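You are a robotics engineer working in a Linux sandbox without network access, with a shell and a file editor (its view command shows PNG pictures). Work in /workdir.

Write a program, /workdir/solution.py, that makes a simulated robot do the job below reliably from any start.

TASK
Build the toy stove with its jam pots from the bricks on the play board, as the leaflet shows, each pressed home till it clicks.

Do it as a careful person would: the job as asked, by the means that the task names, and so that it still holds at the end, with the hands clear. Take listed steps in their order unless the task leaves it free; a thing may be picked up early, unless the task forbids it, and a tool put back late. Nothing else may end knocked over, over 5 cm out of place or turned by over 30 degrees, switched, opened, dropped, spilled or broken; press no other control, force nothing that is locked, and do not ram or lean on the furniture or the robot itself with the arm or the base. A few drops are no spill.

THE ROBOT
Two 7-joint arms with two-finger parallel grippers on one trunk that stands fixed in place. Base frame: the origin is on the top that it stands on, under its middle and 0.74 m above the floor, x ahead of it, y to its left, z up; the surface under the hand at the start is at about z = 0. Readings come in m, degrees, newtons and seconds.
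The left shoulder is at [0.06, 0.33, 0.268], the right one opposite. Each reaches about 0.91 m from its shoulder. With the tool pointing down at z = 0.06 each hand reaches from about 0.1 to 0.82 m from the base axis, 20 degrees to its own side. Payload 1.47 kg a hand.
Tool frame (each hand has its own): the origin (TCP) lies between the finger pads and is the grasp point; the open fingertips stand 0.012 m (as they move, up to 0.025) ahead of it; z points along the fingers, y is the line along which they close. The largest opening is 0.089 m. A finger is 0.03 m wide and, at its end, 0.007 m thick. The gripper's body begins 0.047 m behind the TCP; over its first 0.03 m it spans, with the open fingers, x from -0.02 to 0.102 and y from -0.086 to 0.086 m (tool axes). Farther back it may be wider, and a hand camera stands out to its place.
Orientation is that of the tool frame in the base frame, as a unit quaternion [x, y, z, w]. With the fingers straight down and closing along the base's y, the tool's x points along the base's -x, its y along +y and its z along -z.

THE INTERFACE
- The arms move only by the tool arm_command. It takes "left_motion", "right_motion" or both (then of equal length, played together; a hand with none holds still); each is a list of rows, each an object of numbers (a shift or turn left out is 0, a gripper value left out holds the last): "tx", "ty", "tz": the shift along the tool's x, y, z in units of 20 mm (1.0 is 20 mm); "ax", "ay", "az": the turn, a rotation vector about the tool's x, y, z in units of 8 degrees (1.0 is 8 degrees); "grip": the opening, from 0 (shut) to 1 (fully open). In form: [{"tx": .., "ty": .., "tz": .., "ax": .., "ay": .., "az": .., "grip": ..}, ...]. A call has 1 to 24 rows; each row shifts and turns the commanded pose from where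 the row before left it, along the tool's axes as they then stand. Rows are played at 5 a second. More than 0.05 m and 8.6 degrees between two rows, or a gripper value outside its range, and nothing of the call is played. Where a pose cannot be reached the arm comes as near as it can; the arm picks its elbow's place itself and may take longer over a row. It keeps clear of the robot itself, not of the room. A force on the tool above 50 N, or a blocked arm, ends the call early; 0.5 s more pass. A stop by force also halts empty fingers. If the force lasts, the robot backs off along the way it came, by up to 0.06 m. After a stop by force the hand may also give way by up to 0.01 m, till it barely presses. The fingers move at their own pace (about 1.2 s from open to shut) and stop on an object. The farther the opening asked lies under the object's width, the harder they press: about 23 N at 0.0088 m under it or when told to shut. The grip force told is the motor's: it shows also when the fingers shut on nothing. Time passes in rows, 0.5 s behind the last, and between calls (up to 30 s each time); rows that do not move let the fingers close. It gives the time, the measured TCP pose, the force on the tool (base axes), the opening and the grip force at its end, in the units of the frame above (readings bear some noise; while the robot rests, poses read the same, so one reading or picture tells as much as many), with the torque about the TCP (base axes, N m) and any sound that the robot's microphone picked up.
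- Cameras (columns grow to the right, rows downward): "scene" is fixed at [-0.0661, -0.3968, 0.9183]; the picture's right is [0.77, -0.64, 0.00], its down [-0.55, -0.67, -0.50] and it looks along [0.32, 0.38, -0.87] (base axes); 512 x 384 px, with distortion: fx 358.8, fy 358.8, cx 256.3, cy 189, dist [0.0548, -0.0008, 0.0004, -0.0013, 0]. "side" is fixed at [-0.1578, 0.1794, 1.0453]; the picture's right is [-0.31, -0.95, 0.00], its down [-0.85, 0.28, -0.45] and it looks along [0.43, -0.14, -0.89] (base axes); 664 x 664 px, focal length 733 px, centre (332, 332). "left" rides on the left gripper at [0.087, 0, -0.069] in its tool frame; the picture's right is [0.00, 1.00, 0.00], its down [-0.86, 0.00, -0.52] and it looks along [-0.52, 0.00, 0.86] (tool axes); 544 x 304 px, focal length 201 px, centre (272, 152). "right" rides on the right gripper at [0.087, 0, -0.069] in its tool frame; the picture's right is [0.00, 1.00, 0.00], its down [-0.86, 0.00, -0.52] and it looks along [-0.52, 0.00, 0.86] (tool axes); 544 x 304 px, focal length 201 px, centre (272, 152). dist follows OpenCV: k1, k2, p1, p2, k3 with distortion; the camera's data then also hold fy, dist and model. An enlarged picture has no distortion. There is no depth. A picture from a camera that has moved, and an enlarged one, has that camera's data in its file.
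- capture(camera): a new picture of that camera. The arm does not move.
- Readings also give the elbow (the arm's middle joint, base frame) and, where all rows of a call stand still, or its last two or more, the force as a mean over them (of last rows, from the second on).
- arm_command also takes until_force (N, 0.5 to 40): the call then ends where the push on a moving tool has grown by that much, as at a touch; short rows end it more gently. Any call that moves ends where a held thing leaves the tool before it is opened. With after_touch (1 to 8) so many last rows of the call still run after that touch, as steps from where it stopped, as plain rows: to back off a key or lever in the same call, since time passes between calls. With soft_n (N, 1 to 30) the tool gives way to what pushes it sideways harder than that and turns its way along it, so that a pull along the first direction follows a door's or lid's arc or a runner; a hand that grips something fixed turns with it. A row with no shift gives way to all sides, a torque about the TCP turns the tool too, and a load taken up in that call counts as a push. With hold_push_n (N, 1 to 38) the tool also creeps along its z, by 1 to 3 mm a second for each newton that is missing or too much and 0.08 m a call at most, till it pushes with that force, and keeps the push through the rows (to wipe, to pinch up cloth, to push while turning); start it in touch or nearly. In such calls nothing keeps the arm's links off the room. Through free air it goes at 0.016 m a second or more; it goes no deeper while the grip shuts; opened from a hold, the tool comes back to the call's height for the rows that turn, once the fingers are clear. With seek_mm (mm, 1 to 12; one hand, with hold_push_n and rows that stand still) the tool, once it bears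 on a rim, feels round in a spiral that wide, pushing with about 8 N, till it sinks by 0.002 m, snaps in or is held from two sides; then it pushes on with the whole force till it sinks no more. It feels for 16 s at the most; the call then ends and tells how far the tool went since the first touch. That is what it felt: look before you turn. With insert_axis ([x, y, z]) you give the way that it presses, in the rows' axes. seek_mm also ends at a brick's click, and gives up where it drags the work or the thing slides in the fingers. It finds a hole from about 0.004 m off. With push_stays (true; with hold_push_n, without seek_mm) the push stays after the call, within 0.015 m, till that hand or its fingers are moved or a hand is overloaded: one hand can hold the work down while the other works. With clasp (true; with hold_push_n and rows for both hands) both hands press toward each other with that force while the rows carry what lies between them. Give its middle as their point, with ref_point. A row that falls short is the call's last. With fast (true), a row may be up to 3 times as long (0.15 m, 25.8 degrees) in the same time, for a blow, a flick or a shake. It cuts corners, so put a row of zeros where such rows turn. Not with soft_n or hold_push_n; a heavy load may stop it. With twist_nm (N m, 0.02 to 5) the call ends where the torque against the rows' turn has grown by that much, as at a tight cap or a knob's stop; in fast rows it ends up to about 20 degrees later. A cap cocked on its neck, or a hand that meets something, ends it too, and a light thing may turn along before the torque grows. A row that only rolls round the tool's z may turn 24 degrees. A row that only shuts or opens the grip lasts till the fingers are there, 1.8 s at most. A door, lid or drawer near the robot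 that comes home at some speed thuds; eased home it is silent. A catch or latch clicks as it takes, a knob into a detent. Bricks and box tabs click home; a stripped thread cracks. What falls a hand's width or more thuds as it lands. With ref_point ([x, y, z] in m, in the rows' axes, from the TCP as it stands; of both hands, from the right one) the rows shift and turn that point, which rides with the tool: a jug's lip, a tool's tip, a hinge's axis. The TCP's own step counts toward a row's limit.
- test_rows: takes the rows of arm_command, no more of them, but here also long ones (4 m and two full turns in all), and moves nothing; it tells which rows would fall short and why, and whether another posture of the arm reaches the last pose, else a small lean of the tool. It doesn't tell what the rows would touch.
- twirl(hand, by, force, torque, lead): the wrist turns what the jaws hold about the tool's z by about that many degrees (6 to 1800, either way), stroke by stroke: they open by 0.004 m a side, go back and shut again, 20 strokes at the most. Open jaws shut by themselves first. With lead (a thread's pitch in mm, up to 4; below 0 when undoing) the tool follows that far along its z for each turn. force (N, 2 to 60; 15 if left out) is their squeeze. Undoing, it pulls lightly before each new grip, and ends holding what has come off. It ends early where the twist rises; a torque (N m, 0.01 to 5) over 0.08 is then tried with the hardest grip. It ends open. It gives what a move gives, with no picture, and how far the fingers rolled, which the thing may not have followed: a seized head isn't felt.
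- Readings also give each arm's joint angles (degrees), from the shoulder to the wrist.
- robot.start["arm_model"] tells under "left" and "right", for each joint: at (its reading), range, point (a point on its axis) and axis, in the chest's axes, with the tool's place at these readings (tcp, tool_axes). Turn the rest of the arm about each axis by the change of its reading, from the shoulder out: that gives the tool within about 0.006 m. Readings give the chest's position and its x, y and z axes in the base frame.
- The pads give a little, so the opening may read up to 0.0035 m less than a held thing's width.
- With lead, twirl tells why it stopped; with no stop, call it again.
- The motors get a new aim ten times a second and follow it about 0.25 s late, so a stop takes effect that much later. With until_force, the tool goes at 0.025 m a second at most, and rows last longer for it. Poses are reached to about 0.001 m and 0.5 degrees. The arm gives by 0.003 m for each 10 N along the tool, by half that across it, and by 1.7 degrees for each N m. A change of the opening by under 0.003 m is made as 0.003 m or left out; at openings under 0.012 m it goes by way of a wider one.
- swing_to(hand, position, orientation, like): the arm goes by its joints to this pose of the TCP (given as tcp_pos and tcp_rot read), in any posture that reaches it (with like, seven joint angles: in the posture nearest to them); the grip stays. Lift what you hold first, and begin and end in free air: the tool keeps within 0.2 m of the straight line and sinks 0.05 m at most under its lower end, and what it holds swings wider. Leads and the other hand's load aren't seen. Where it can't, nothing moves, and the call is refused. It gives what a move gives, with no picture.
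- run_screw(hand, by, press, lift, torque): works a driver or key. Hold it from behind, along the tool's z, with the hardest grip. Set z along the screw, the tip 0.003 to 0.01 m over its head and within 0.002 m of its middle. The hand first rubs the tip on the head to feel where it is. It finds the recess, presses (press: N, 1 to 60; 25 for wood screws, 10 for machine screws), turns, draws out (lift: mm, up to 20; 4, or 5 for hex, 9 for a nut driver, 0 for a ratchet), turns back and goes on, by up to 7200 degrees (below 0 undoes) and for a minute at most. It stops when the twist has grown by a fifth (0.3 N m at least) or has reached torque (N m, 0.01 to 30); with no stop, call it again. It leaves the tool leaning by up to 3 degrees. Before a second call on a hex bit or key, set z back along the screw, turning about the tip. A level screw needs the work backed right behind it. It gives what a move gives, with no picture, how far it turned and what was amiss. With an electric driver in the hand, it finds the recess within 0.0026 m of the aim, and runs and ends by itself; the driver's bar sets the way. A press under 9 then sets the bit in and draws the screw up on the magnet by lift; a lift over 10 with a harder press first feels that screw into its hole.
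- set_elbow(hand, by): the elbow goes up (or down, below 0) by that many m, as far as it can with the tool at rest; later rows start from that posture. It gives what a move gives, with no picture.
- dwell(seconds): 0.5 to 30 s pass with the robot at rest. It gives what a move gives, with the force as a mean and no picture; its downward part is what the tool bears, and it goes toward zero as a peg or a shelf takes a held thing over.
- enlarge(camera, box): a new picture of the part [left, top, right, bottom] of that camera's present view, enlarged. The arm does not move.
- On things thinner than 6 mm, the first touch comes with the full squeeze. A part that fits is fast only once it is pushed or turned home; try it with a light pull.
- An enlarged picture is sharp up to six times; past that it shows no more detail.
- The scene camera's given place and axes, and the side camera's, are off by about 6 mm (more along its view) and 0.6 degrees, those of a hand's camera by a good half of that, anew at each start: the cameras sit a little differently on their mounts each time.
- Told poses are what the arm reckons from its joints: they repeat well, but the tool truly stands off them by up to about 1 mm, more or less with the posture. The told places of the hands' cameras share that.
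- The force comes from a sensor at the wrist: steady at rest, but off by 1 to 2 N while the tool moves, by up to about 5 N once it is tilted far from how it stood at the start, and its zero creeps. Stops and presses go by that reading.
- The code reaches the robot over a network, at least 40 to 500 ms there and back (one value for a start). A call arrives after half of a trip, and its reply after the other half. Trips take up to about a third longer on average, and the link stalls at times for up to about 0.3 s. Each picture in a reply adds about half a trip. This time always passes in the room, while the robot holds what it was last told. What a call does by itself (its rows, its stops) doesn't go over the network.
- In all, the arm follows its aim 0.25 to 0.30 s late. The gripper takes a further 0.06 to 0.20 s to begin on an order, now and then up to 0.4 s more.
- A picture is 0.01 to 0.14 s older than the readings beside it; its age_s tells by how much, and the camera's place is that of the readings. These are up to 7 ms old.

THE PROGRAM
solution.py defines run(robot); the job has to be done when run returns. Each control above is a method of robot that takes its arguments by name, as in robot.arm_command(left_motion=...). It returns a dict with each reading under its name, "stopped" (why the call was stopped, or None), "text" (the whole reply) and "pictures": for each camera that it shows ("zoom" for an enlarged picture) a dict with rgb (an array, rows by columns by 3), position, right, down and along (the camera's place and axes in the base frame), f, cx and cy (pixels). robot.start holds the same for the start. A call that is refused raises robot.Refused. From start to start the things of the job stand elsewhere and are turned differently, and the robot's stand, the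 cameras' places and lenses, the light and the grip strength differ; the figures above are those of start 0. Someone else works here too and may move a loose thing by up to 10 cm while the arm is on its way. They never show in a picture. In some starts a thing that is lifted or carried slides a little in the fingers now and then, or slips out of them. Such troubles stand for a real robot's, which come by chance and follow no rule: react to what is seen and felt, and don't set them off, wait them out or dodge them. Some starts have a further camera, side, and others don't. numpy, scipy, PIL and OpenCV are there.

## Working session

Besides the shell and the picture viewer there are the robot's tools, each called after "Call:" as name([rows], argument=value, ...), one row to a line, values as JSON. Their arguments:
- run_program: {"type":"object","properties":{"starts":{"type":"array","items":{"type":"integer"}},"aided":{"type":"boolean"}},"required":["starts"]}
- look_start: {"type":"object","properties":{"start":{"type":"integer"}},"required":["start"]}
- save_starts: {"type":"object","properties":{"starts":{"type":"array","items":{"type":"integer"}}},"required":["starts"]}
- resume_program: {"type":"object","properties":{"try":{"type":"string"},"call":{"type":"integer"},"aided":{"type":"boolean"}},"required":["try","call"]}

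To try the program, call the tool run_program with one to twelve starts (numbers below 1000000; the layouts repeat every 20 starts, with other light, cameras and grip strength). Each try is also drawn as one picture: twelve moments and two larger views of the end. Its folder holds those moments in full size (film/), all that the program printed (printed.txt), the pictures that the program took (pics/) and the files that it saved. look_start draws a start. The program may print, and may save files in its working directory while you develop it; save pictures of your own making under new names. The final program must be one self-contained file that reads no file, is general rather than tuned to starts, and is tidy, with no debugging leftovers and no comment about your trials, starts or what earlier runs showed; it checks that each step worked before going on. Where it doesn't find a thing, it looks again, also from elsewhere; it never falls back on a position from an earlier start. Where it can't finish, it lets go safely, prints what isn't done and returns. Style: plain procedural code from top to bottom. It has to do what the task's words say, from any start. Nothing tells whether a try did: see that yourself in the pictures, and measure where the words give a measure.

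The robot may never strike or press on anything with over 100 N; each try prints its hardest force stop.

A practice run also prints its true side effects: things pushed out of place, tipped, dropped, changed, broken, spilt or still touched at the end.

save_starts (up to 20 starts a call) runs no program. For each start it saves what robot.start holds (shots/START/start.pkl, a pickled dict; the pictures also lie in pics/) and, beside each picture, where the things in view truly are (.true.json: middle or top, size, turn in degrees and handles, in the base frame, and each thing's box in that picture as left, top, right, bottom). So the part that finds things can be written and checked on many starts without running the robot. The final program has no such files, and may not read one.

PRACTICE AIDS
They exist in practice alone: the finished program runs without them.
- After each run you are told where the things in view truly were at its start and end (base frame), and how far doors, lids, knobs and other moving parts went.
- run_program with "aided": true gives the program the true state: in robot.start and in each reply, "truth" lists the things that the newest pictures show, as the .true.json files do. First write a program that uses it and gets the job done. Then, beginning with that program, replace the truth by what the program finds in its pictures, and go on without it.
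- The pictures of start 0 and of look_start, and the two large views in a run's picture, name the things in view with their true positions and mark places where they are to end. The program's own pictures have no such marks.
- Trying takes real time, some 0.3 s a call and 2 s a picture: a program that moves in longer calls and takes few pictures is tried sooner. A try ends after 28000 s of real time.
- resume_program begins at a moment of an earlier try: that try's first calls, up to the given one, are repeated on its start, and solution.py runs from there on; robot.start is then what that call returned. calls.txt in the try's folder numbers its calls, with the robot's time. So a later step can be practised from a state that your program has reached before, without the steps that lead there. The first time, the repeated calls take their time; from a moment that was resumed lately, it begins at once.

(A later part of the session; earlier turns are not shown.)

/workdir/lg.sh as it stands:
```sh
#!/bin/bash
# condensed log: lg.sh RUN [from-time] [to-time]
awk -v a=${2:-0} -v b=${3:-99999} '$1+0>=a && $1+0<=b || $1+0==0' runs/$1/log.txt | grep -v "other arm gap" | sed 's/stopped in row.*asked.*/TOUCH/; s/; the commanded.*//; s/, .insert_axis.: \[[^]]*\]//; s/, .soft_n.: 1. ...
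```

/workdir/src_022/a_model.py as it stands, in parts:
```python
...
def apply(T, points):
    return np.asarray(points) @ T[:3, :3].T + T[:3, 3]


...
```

Call:
run_program(starts=[24])

```text
start 24: the program ran to its end; ended at 1207 s after 706 calls; force stops 0; side effects: none; picture: runs/024_start24/film.png
truly, at the start (base frame, m): green base plate middle [0.278, 0.059, 0.011], turned -88.0 degrees; black two-by-three brick middle [0.102, 0.436, 0.012], turned 171.0 degrees; white two-by-three brick middle [0.184, 0.307, 0.015], turned 10.0 degrees; white two-by-three brick middle [0.24, 0.254, 0.018], turned -166.0 degrees; orange two-by-three brick middle [0.424, 0.074, 0.018], turned -112.0 degrees; white two-by-three brick middle [0.284, 0.407, 0.016], turned 179.0 degrees; white two-by-three brick middle [0.505, 0.231, 0.017], turned -141.0 degrees; dark grey three-by-three building plate middle [0.411, -0.036, 0.011], turned -122.0 degrees; dark grey three-by-three building plate middle [0.143, -0.021, 0.005], turned 180.0 degrees; white one-by-six brick middle [0.298, -0.183, 0.018], turned -176.0 degrees; purple round brick middle [0.21, -0.263, 0.018], turned -32.0 degrees; blue round brick middle [0.399, 0.198, 0.018], turned 166.0 degrees; red round plate middle [0.152, -0.121, 0.005], turned -43.0 degrees; blue round brick middle [0.593, 0.362, 0.012], turned -151.0 degrees; yellow one-by-two brick middle [0.35, 0.219, 0.018], turned 169.0 degrees; black round plate middle [0.35, -0.293, 0.008], turned -63.0 degrees
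truly, at the end (base frame, m): green base plate middle [0.28, 0.074, 0.011], turned -89.0 degrees; black two-by-three brick middle [0.272, 0.074, 0.024], turned 1.0 degrees; white two-by-three brick middle [0.273, 0.042, 0.043], turned 1.0 degrees; white two-by-three brick middle [0.273, 0.042, 0.024], turned -179.0 degrees; orange two-by-three brick middle [0.272, 0.074, 0.043], turned -179.0 degrees; white two-by-three brick middle [0.271, 0.106, 0.024], turned 1.0 degrees; white two-by-three brick middle [0.271, 0.105, 0.043], turned -179.0 degrees; dark grey three-by-three building plate middle [0.273, 0.05, 0.056], turned 1.0 degrees; dark grey three-by-three building plate middle [0.271, 0.097, 0.056], turned -89.0 degrees; white one-by-six brick middle [0.288, 0.074, 0.069], turned -89.0 degrees; purple round brick middle [0.263, 0.105, 0.069], turned 91.0 degrees; blue round brick middle [0.265, 0.041, 0.069], turned -89.0 degrees; red round plate middle [0.231, 0.109, 0.018], turned -143.0 degrees; blue round brick middle [0.593, 0.362, 0.012], turned -151.0 degrees; yellow one-by-two brick middle [0.35, 0.219, 0.018], turned 169.0 degrees; black round plate middle [0.351, -0.293, 0.008], turned -64.0 degrees
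Not built in: red round plate
Not built in: blue round brick
Not built in: yellow 1x2 brick
Not built in: black round plate
Not built in: red small round brick
```

```bash
cd /workdir; python3 rep.py 024_start24 | cut -c1-900
```

```text
== 024_start24
 119.8 MISSING [] 16
119.8  1 black 2x3 brick: [l R 5.3] NOWAY [l R 6.9] [l d 2.0] doubt e0.3 click@18 p-0.1(q.63)
218.7  2 white 2x3 brick: [l d 2.4] DROP@238.5 LOST [l d 2.4] e0.5 click@18 p-0.(q.85)
296.7  3 white 2x3 brick: [l d 4.2] e0.3 click@18 p0.3(q.78)
327.4  4 orange 2x3 brick: [l d 2.0] DROP@341.1 LOST [l d 2.0] hold(1,1,-3|1,0,-0 q0.78) e0.5 click@22 p-0.(q.72)
404.8  5 white 2x3 brick: [r d 6.9] short short short NOWAY [l d 7.5] e0.9 click@18 p-0.(q.77)
442.5  6 white 2x3 brick: [l R 5.3] touch@461.0 [l d 2.1] DROP@478.2 THUD LOST [l d 2.3] e0.4 SEEK click@13 p0.4(q.76)
548.8  7 grey 3x3 plate: [r d 4.8] STOP( the held thing left the tool; the commanded @568.4) DROP@570.9 LOST [r d 5.2] hold(-1,2,-1|0,0,-0 q0.83) e0.6 miss-3.7 hold(-0,0,5|4,0,0 q0.77) sits [0.1 0.1 1.9] [ 4. 0.3 -89.9] p1.5(q.80) TIPS click@27 p-0.3(q.85)
641.9  8 grey 3x3 plate: [l d 6.5] DROP@659.9 LOST [r R 39.0] doubt [r R 38.1] hold(-2,-0,0|0,-0,0 q0.93) [l R 8.4] [l d 4.4] e0.5 miss-4.5 hold(1,-0,7|0,-2,0 q0.70) sits [-0.6 -0. 2.2] [ 0.2 -1.4 -179.6] p2.6(q.66) TIPS click@22 p-0.1(q.71)
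820.8  9 white 1x6 brick: [r d 2.3] DROP@838.1 LOST [l d 2.2] hold(0,0,-2|0,-0,0 q0.79) e0.6 click@13 p-0.(q.79)
917.4 10 purple round bri: [r d 5.9] STOP( the arm was blocked (forearm on something ou@929.0) [r d 7.3] short short short NOWAY [r R 4.2] [l d 2.6] DROP@969.3 THUD LOST [l d 4.9] e0.3 click hardest press of base+trunk or arm so far: 56 N stops so far: 1@13 p-0.5(q.67)
1012.8 11 blue round bri: [l d 2.4] e0.4 click hardest press of base+trunk or arm so far: 56 N stops so far: 1@13 p-0.3(q.69)
1045.6 12 red round pla: [r d 5.3] DROP@1065.1 THUD LOST NOPLAN NOPLAN NOPLAN NOPLAN NOPLAN NOPLAN NOPLAN NOPLAN NOPLAN NOPLAN NOPLAN NOPLAN NOPLAN
```

```bash
cd /workdir && awk '$1>=915 && $1<=960' runs/024_start24/log.txt | grep -v picture | cut -c1-420; grep -n "blocked" runs/024_start24/calls.txt | head; grep -n " 92[0-9]\.\| 91[5-9]\." runs/024_start24/calls.txt | cut -c1-200 | head
```

```text
 916.2     > l 1  [288.9  71.8  91.7] yaw 91.5 lean 0.5 F [-0.3, -0.1, -0.5] w 23.5 0 [113 -22 -67 151 -31  43 -17] head pan, tilt: [6.8, 61.5]
 917.4     > l 3  [288.8  72.8 139.7] yaw 91.5 lean 0.5 F [-0.3, -0.1, -0.7] w 23.5 0 [107 -30 -57 148 -31  54 -15] head pan, tilt: [6.8, 61.5]
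 917.4   plate [280.3  72.2   5.8] [  0.1  -0.2 -88.5] q 0.71 outline 0.000
 917.4   proud [ 0. -0. -0.] [-0.3  0.3  0.1] q 0.79
 917.4 STEP 10 ('purple', 'round brick', 1, 1, 0.0448, 0)
 917.4 plan right direct purple cost 5.93 tool [ 219.5 -257.5   41. ] [180.   10.   42.8] H [-5.5  0.  36.5] [177.4   9.7 -15.2]
 922.6     > l 16  [300.7 398.4 252. ] yaw -163.9 lean 0.4 F [-0.1, -0.2, -0.4] w 23.5 0 [ 41 -64 -38 148 -34  90  38] head pan, tilt: [6.8, 61.5]
 924.9     > r 8  [ 226.7 -250.1  100. ] yaw -137.2 lean 10.2 F [0.3, 0.0, 0.0] w 39.5 0 [-101   65  124  169  -48   81   26] head pan, tilt: [6.8, 61.5]
 924.9   found purple round brick [ 211.2 -263.9    6. ] [ 0.   0.  58.1] raw z 5.2 m 0.84 [-0.43 -0.37 -0.57 -2.37]
 924.9   again [1.6 0.6 0. ] [0.  0.  0.3]
 927.0     > r 2  [ 225.  -251.2   80.2] yaw -136.9 lean 9.9 F [0.2, 0.0, -0.1] w 39.5 0 [-86  95 108 168 -66 106  40] head pan, tilt: [6.8, 61.5]
 929.0     > r 10 {'until_force': 6} [ 225.  -254.4   81.1] yaw -137.3 lean 9.8 F [0.2, -0.1, -0.4] w 39.5 0 [-84 102 108 168 -68 113  43] the right forearm leant on something, up to 57 N head pan, tilt: [6.8, 61.5] hardest press of base, trunk or arm so far: 56 N stops so far: 1 stopped in row 1 (right hand): the arm was blocked (forearm on something outside); the commanded pose is now the measured one
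 930.0     > r 2  [ 227.  -248.7   99.9] yaw -136.7 lean 10.3 F [0.1, -0.1, -0.3] w 39.5 0 [-82  97 113 165 -63 110  43] head pan, tilt: [6.8, 61.5] hardest press of base, trunk or arm so far: 56 N stops so far: 1
 930.0   found purple round brick [ 211.1 -263.6    6. ] [ 0.  0. 58.] raw z 5.4 m 0.84 [-0.43 -0.37 -0.57 -2.36]
 930.0 plan right direct purple cost 7.38 tool [ 210.7 -264.2   41. ] [-180.  -10. -122.] H [-6.8  0.  34.3] [180.  10. 180.]
 930.0   test_rows: right hand would fall short: row 9 (row 9: the arm would meet the robot's body; short by 0.004 m and 0.0 degrees; another posture of the arm reaches the last pose)
 930.0   test_rows: right hand would fall short: row 11 (row 11: the arm would meet the robot's body; short by 0.01 m and 0.0 degrees; another posture of the arm reaches the last pose)
 930.0   test_rows: right hand would fall short: row 9 (row 9: the arm would meet the robot's body; short by 0.01 m and 0.0 degrees; another posture of the arm reaches the last pose)
 930.0   no way to [ 216.2 -255.3  100.1] [-180.  -10. -122.]
 930.0 plan right RELAY purple cost 4.28 tool [ 221.2 -263.9   36. ] [180.  24.  -2.] H [ 3.   0.  31.5] [158.9  11.7 -62.2]
 935.4     > r 9  [ 245.2 -264.1   90.7] yaw 177.9 lean 23.9 F [1.3, 0.4, 0.1] w 39.5 0 [-89  91 102 155 -56 104  73] head pan, tilt: [6.8, 61.5] hardest press of base, trunk or arm so far: 56 N stops so far: 1
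 935.4   found purple round brick [ 211.5 -263.8    6. ] [ 0.   0.  57.8] raw z 5.3 m 0.90 [-0.48 -0.39 -0.48 -2.62]
 935.4   again [ 0.1 -0.5  0. ] [ 0.   0.  -0.2]
 936.7     > r 2  [ 238.6 -265.2   72.9] yaw 177.9 lean 23.9 F [1.2, 0.4, 0.1] w 39.5 0 [-90  91  99 157 -59 102  72] head pan, tilt: [6.8, 61.5] hardest press of base, trunk or arm so far: 56 N stops so far: 1
 939.5     > r 11 {'until_force': 6} [ 220.9 -265.2   36. ] yaw 177.9 lean 23.9 F [1.1, 0.3, 0.1] w 39.5 0 [-94  91  91 161 -67 100  71] head pan, tilt: [6.8, 61.5] hardest press of base, trunk or arm so far: 56 N stops so far: 1
 940.8     > r 1  [ 221.  -265.1   36. ] yaw 177.9 lean 23.8 F [1.1, 0.3, 0.1] w 31.5 20 [-94  91  91 161 -67 100  72] head pan, tilt: [6.8, 61.5] hardest press of base, trunk or arm so far: 56 N stops so far: 1
 941.8     > r 2  [ 234.5 -265.2   65.4] yaw 177.7 lean 23.9 F [1.1, 0.2, -0.3] w 31.5 20 [-91  91  97 158 -61 102  73] head pan, tilt: [6.8, 61.5] hardest press of base, trunk or arm so far: 56 N stops so far: 1
 943.0     > r 3  [ 262.9 -266.   130. ] yaw 177.8 lean 23.9 F [1.0, 0.3, -0.2] w 31.5 20 [-85  89 109 149 -50 107  73] head pan, tilt: [6.8, 61.5] hardest press of base, trunk or arm so far: 56 N stops so far: 1
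 943.0   hold [-1.7  0.1  0.2] [-0.6 -0.3  0.6] q 0.90 H [ 2.6  0.4 31.4] [158.2  11.6 -62.7]
 947.7     > r 13  [403.2  50.8  61.4] yaw 119.9 lean 24.8 F [1.4, 0.6, -0.2] w 31.5 20 [-32  78  83 119 -67  58 139] head pan, tilt: [6.8, 61.5] hardest press of base, trunk or arm so far: 56 N stops so far: 1
 947.7   hold [ 0.7  0.3 -0.3] [ 0.1 -0.4  0.1] q 0.86 H [ 2.8 -0.3 31.6] [158.3  12.  -63. ]
 950.0     > r 7 {'until_force': 6} [403.6  49.9  35.9] yaw 119.8 lean 24.4 F [1.5, 0.7, -0.1] w 31.5 20 [-31  79  80 118 -69  56 139] head pan, tilt: [6.8, 61.5] hardest press of base, trunk or arm so far: 56 N stops so far: 1
 951.5     > r 1  [403.5  49.9  36. ] yaw 119.8 lean 24.4 F [1.5, 0.6, 0.0] w 39.5 0 [-31  79  80 118 -68  56 139] head pan, tilt: [6.8, 61.5] hardest press of base, trunk or arm so far: 56 N stops so far: 1
 952.7     > r 3  [416.   28.7  90.9] yaw 119.8 lean 24.4 F [1.3, 0.6, -0.3] w 39.5 0 [-36  77  87 119 -63  62 136] head pan, tilt: [6.8, 61.5] hardest press of base, trunk or arm so far: 56 N stops so far: 1
 952.7   found purple round brick [398.9  58.4   6. ] [0.  0.  0.3] raw z 5.3 m 0.92 [-0.47 -0.45 -0.47 -2.5 ]
 952.7 plan left direct purple cost 2.66 tool [396.4  58.4  38.7] [180.    0.    0.3] H [ 2.5  0.  32.7] [180.   0.  -0.]
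 957.0     > r 13  [ 302.7 -276.4  249.4] yaw -168.4 lean 0.5 F [0.4, 0.0, -0.3] w 39.5 0 [-81  89 136 145 -48 114  62] head pan, tilt: [6.8, 61.5] hardest press of base, trunk or arm so far: 56 N stops so far: 1
535:535 916.2 s arm_command
536:536 917.4 s arm_command
537:537 917.5 s enlarge
538:538 918.8 s test_rows
539:539 922.6 s arm_command
540:540 922.7 s test_rows
541:541 924.9 s arm_command
542:542 925.0 s enlarge
543:543 927.0 s arm_command
544:544 929.0 s arm_command
```

```bash
cd /workdir && W=220 ./lg.sh 024_start24 1060 1130 | grep -v "  plate "; ls runs/024_start24/film
```

```text
1060.0 > r 2 [ 152.4 -119.5 58.3] yaw -73.2 lean 10.0 F [-0.2, -0.3, -0.7] w 31.5 21 head pan, tilt: [6.8, 61.5] hardest press of base, trunk or arm so far: 56 N stops so far: 1
1065.1 > r 22 [222. 120.1 171.5] yaw 151.0 lean 14.9 F [0.7, 0.4, -0.1] w 31.5 20 head pan, tilt: [6.8, 61.5] hardest press of base, trunk or arm so far: 56 N stops so far: 1
1065.1 DROP at [221.9 119.1 171.6] [174.4 14. -29.7]
1066.4 > r 1 [222.2 119.2 171.4] yaw 151.0 lean 14.9 F [0.7, 0.3, -0.1] w 51.5 0 head pan, tilt: [6.8, 61.5] heard: thud hardest press of base, trunk or arm so far: 56 N stops so far: 1
1067.6 > r 3 [222.2 119.2 171.4] yaw 151.0 lean 14.9 F [0.6, 0.3, -0.1] w 51.5 0 head pan, tilt: [6.8, 61.5] hardest press of base, trunk or arm so far: 56 N stops so far: 1
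1069.2 > r 1 [222.2 119.2 171.4] yaw 151.0 lean 14.9 F [0.7, 0.2, -0.1] w 0.0 16 head pan, tilt: [6.8, 61.5] hardest press of base, trunk or arm so far: 56 N stops so far: 1
1070.2 > r 2 [222.2 119.2 171.4] yaw 151.0 lean 14.9 F [0.6, 0.3, -0.1] w 0.0 16 head pan, tilt: [6.8, 61.5] hardest press of base, trunk or arm so far: 56 N stops so far: 1
1070.2 LOST
1071.2 > r 2 [222.2 119.2 171.4] yaw 151.0 lean 14.9 F [0.7, 0.3, -0.2] w 0.0 15 head pan, tilt: [6.8, 61.5] hardest press of base, trunk or arm so far: 56 N stops so far: 1
1077.3 > r 24 [202.1 68. 239.4] yaw -29.9 lean 2.0 F [0.2, 0.0, -0.3] w 88.5 0 head pan, tilt: [6.8, 61.5] hardest press of base, trunk or arm so far: 56 N stops so far: 1
1078.9 > r 5 [199.4 60.2 250.5] yaw -0.0 lean 0.6 F [0.3, 0.0, -0.4] w 88.5 0 head pan, tilt: [6.8, 61.5] hardest press of base, trunk or arm so far: 56 N stops so far: 1
1078.9 picture 151 right zoom 1.0
1078.9 picture 152 right zoom 3.6
1078.9 identify [209. 56. 14.] | round plate m-0.66 q0.35 h0.94 o0.05 t84 | round plate m-0.78 q0.16 h0.85 o0.07 t21 | round plate m-0.79 q0.14 h0.84 o0.05 t7
1078.9 picture 153 right zoom 2.6
1078.9 on model [222. 111. 13.] s 0.511 | round plate m0.62 q0.82 h0.00 o0.02 [234.4 108. 13. ] [ 21.3 15.8 -143.3]
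1078.9 found red round plate [234.4 108. 13. ] [ 21.3 15.8 -143.3] raw z 10.5 m 0.62 [ 1.31 1.36 -0.66 -1.58]
1078.9 no plan
1090.8 > r 2 [200.4 59.2 250. ] yaw -0.1 lean 0.2 F [0.2, 0.1, -0.5] w 88.5 0 head pan, tilt: [6.8, 61.5] hardest press of base, trunk or arm so far: 56 N stops so far: 1
1090.8 picture 154 right zoom 1.0
1090.8 picture 155 right zoom 3.6
1090.8 identify [205. 62. 14.] | round plate m-0.65 q0.19 h0.77 o0.03 t26 | round plate m-0.72 q0.22 h0.85 o0.10 t89 | round plate m-0.73 q0.14 h0.78 o0.04 t6
1090.8 picture 156 right zoom 2.6
1090.8 on model [221. 110. 13.] s 0.509 | round plate m0.61 q0.80 h0.00 o0.01 [234. 107.6 12.9] [ 16.3 -20.3 -59.3]
1090.8 found red round plate [234. 107.6 12.9] [ 16.3 -20.3 -59.3] raw z 11.7 m 0.61 [ 1.31 1.36 -0.66 -1.58]
1090.8 no plan
1102.4 > r 2 [199.4 58.9 250.1] yaw -0.1 lean 0.3 F [0.2, 0.0, -0.5] w 88.5 0 head pan, tilt: [6.8, 61.5] hardest press of base, trunk or arm so far: 56 N stops so far: 1
1102.4 picture 157 right zoom 1.0
1102.4 picture 158 right zoom 2.6
1102.4 on model [222. 110. 13.] s 0.520 | round plate m0.59 q0.83 h0.00 o0.02 [234.3 107.6 13.1] [ 17.6 -20.4 -59.7]
1102.4 found red round plate [234.3 107.6 13.1] [ 17.6 -20.4 -59.7] raw z 11.0 m 0.59 [ 1.3 1.36 -0.66 -1.58]
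1102.4 no plan
1110.7 > r 2 [200.6 59.3 250.1] yaw 0.3 lean 0.5 F [0.2, -0.1, -0.5] w 88.5 0 head pan, tilt: [6.8, 61.5] hardest press of base, trunk or arm so far: 56 N stops so far: 1
1110.7 picture 159 right zoom 1.0
1110.7 picture 160 right zoom 2.6
1110.7 on model [221. 109. 13.] s 0.522 | round plate m0.52 q0.79 h0.00 o0.02 [234.4 107.8 13. ] [ 17.4 -20. -59.4]
1110.7 found red round plate [234.4 107.8 13. ] [ 17.4 -20. -59.4] raw z 10.7 m 0.52 [ 1.29 1.35 -0.65 -1.57]
1110.7 no plan
1119.1 > r 2 [199.4 59.4 250. ] yaw -0.2 lean 0.3 F [0.3, -0.1, -0.5] w 88.5 0 head pan, tilt: [6.8, 61.5] hardest press of base, trunk or arm so far: 56 N stops so far: 1
1119.1 picture 161 right zoom 1.0
1119.1 picture 162 right zoom 3.6
1119.1 identify [208. 56. 14.] | round plate m-0.67 q0.34 h0.74 o0.57 t97 | round plate m-0.73 q0.12 h0.73 o0.09 t3 | round plate m-0.73 q0.17 h0.78 o0.04 t28
1119.1 picture 163 right zoom 3.7
1119.1 identify [214. 106. 14.] | round plate m0.63 q0.84 h0.00 o0.03 t27 | small round brick m0.49 q0.56 h0.00 o0.06 t19 | 1x2 brick m0.06 q0.33 h0.12 o0.15 t6
1119.1 found red round plate [234.5 107.9 13.1] [-21.6 -16. 36.6] raw z 10.6 m 0.63 [ 1.27 1.34 -0.64 -1.74]
1119.1 no plan
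1127.8 > r 2 [200.3 59.3 250.1] yaw -0.2 lean 0.2 F [0.2, -0.1, -0.5] w 88.5 0 head pan, tilt: [6.8, 61.5] hardest press of base, trunk or arm so far: 56 N stops so far: 1
1127.8 picture 164 right zoom 1.0
1127.8 picture 165 right zoom 2.6
1127.8 on model [222. 109. 13.] s 0.490 | round plate m0.65 q0.82 h0.00 o0.02 [234. 107.9 12.7] [ 20.2 15.2 -143.6]
1127.8 found red round plate [234. 107.9 12.7] [ 20.2 15.2 -143.6] raw z 11.2 m 0.65 [ 1.33 1.38 -0.66 -1.61]
1127.8 no plan
00_0s.png
01_39s.png
02_64s.png
03_108s.png
04_196s.png
05_285s.png
06_360s.png
07_503s.png
08_716s.png
09_931s.png
10_1037s.png
11_1207s.png
```

```bash
cd /workdir; cat > fk.py <<'EOF'
import pickle,numpy as np,re,sys,glob
from scipy.spatial.transform import Rotation as R
np.set_printoptions(suppress=True,precision=3,linewidth=200)
S=pickle.load(open('/workdir/shots/4/start.pkl','rb'))
def fk(hand,q,S=S):
    a=S['arm_model'][hand]; P=np.array(a['point'],float); A=np.array(a['axis'],float); tcp=np.array(a['tcp'],float); d=np.radians(np.array(q)-np.array(a['at']))
    pts=np.vstack([P,tcp]); A=A.copy()
    for i in range(7):
        r=R.from_rotvec(A[i]*d[i]); pts[i+1:]=r.apply(pts[i+1:]-pts[i])+pts[i]
        if i<6: A[i+1:]=r.apply(A[i+1:])
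    return pts+np.array(S['chest position'])
if __name__=='__main__':
    a=S['arm_model']['right']; print({k:np.array(v) for k,v in a.items()}); print(S['right_elbow'])
    for q in ([-101,65,124,169,-48,81,26],[-86,95,108,168,-66,106,40],[-84,102,108,168,-68,113,43],[-81,89,136,145,-48,114,62]): print(fk('right',q))
EOF
python3 fk.py
```

```text
{'at': array([  83.32,  -21.2 ,  -52.15,  124.44,  -17.53,   69.77, -140.64]), 'range': array([[-175.,  175.],
       [-116.,  118.],
       [-175.,  175.],
       [  -3.,  181.],
       [-175.,  175.],
       [ -95.,  178.],
       [-175.,  175.]]), 'point': array([[ 0.06 , -0.33 ,  0.   ],
       [ 0.06 , -0.33 ,  0.   ],
       [ 0.048, -0.435,  0.273],
       [ 0.092, -0.41 ,  0.285],
       [ 0.375, -0.208,  0.236],
       [ 0.375, -0.208,  0.236],
       [ 0.434, -0.16 ,  0.139]]), 'axis': array([[ 0.   ,  0.   ,  1.   ],
       [-0.993,  0.116,  0.   ],
       [-0.042, -0.359,  0.932],
       [-0.524,  0.802,  0.285],
       [ 0.726,  0.596, -0.344],
       [-0.634,  0.773,  0.003],
       [-0.001,  0.003, -1.   ]]), 'slides': array([False, False, False, False, False, False, False]), 'tcp': array([ 0.434, -0.159, -0.01 ]), 'tool_axes': array([[-1.   ,  0.   ,  0.001],
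       [ 0.   ,  1.   ,  0.003],
       [-0.001,  0.003, -1.   ]])}
[0.0921, -0.4102, 0.553]
[[ 0.06  -0.33   0.268]
 [ 0.06  -0.33   0.268]
 [ 0.009 -0.591  0.392]
 [ 0.054 -0.587  0.419]
 [ 0.231 -0.291  0.354]
 [ 0.231 -0.291  0.354]
 [ 0.246 -0.233  0.246]
 [ 0.227 -0.252  0.099]]
[[ 0.06  -0.33   0.268]
 [ 0.06  -0.33   0.268]
 [ 0.08  -0.621  0.243]
 [ 0.13  -0.619  0.259]
 [ 0.248 -0.297  0.332]
 [ 0.248 -0.297  0.332]
 [ 0.242 -0.233  0.227]
 [ 0.221 -0.25   0.079]]
[[ 0.06  -0.33   0.268]
 [ 0.06  -0.33   0.268]
 [ 0.09  -0.615  0.207]
 [ 0.14  -0.613  0.223]
 [ 0.247 -0.298  0.334]
 [ 0.247 -0.298  0.334]
 [ 0.24  -0.235  0.228]
 [ 0.221 -0.253  0.081]]
[[ 0.06  -0.33   0.268]
 [ 0.06  -0.33   0.268]
 [ 0.106 -0.62   0.273]
 [ 0.142 -0.613  0.311]
 [ 0.283 -0.349  0.494]
 [ 0.283 -0.349  0.494]
 [ 0.302 -0.276  0.396]
 [ 0.299 -0.277  0.246]]
```

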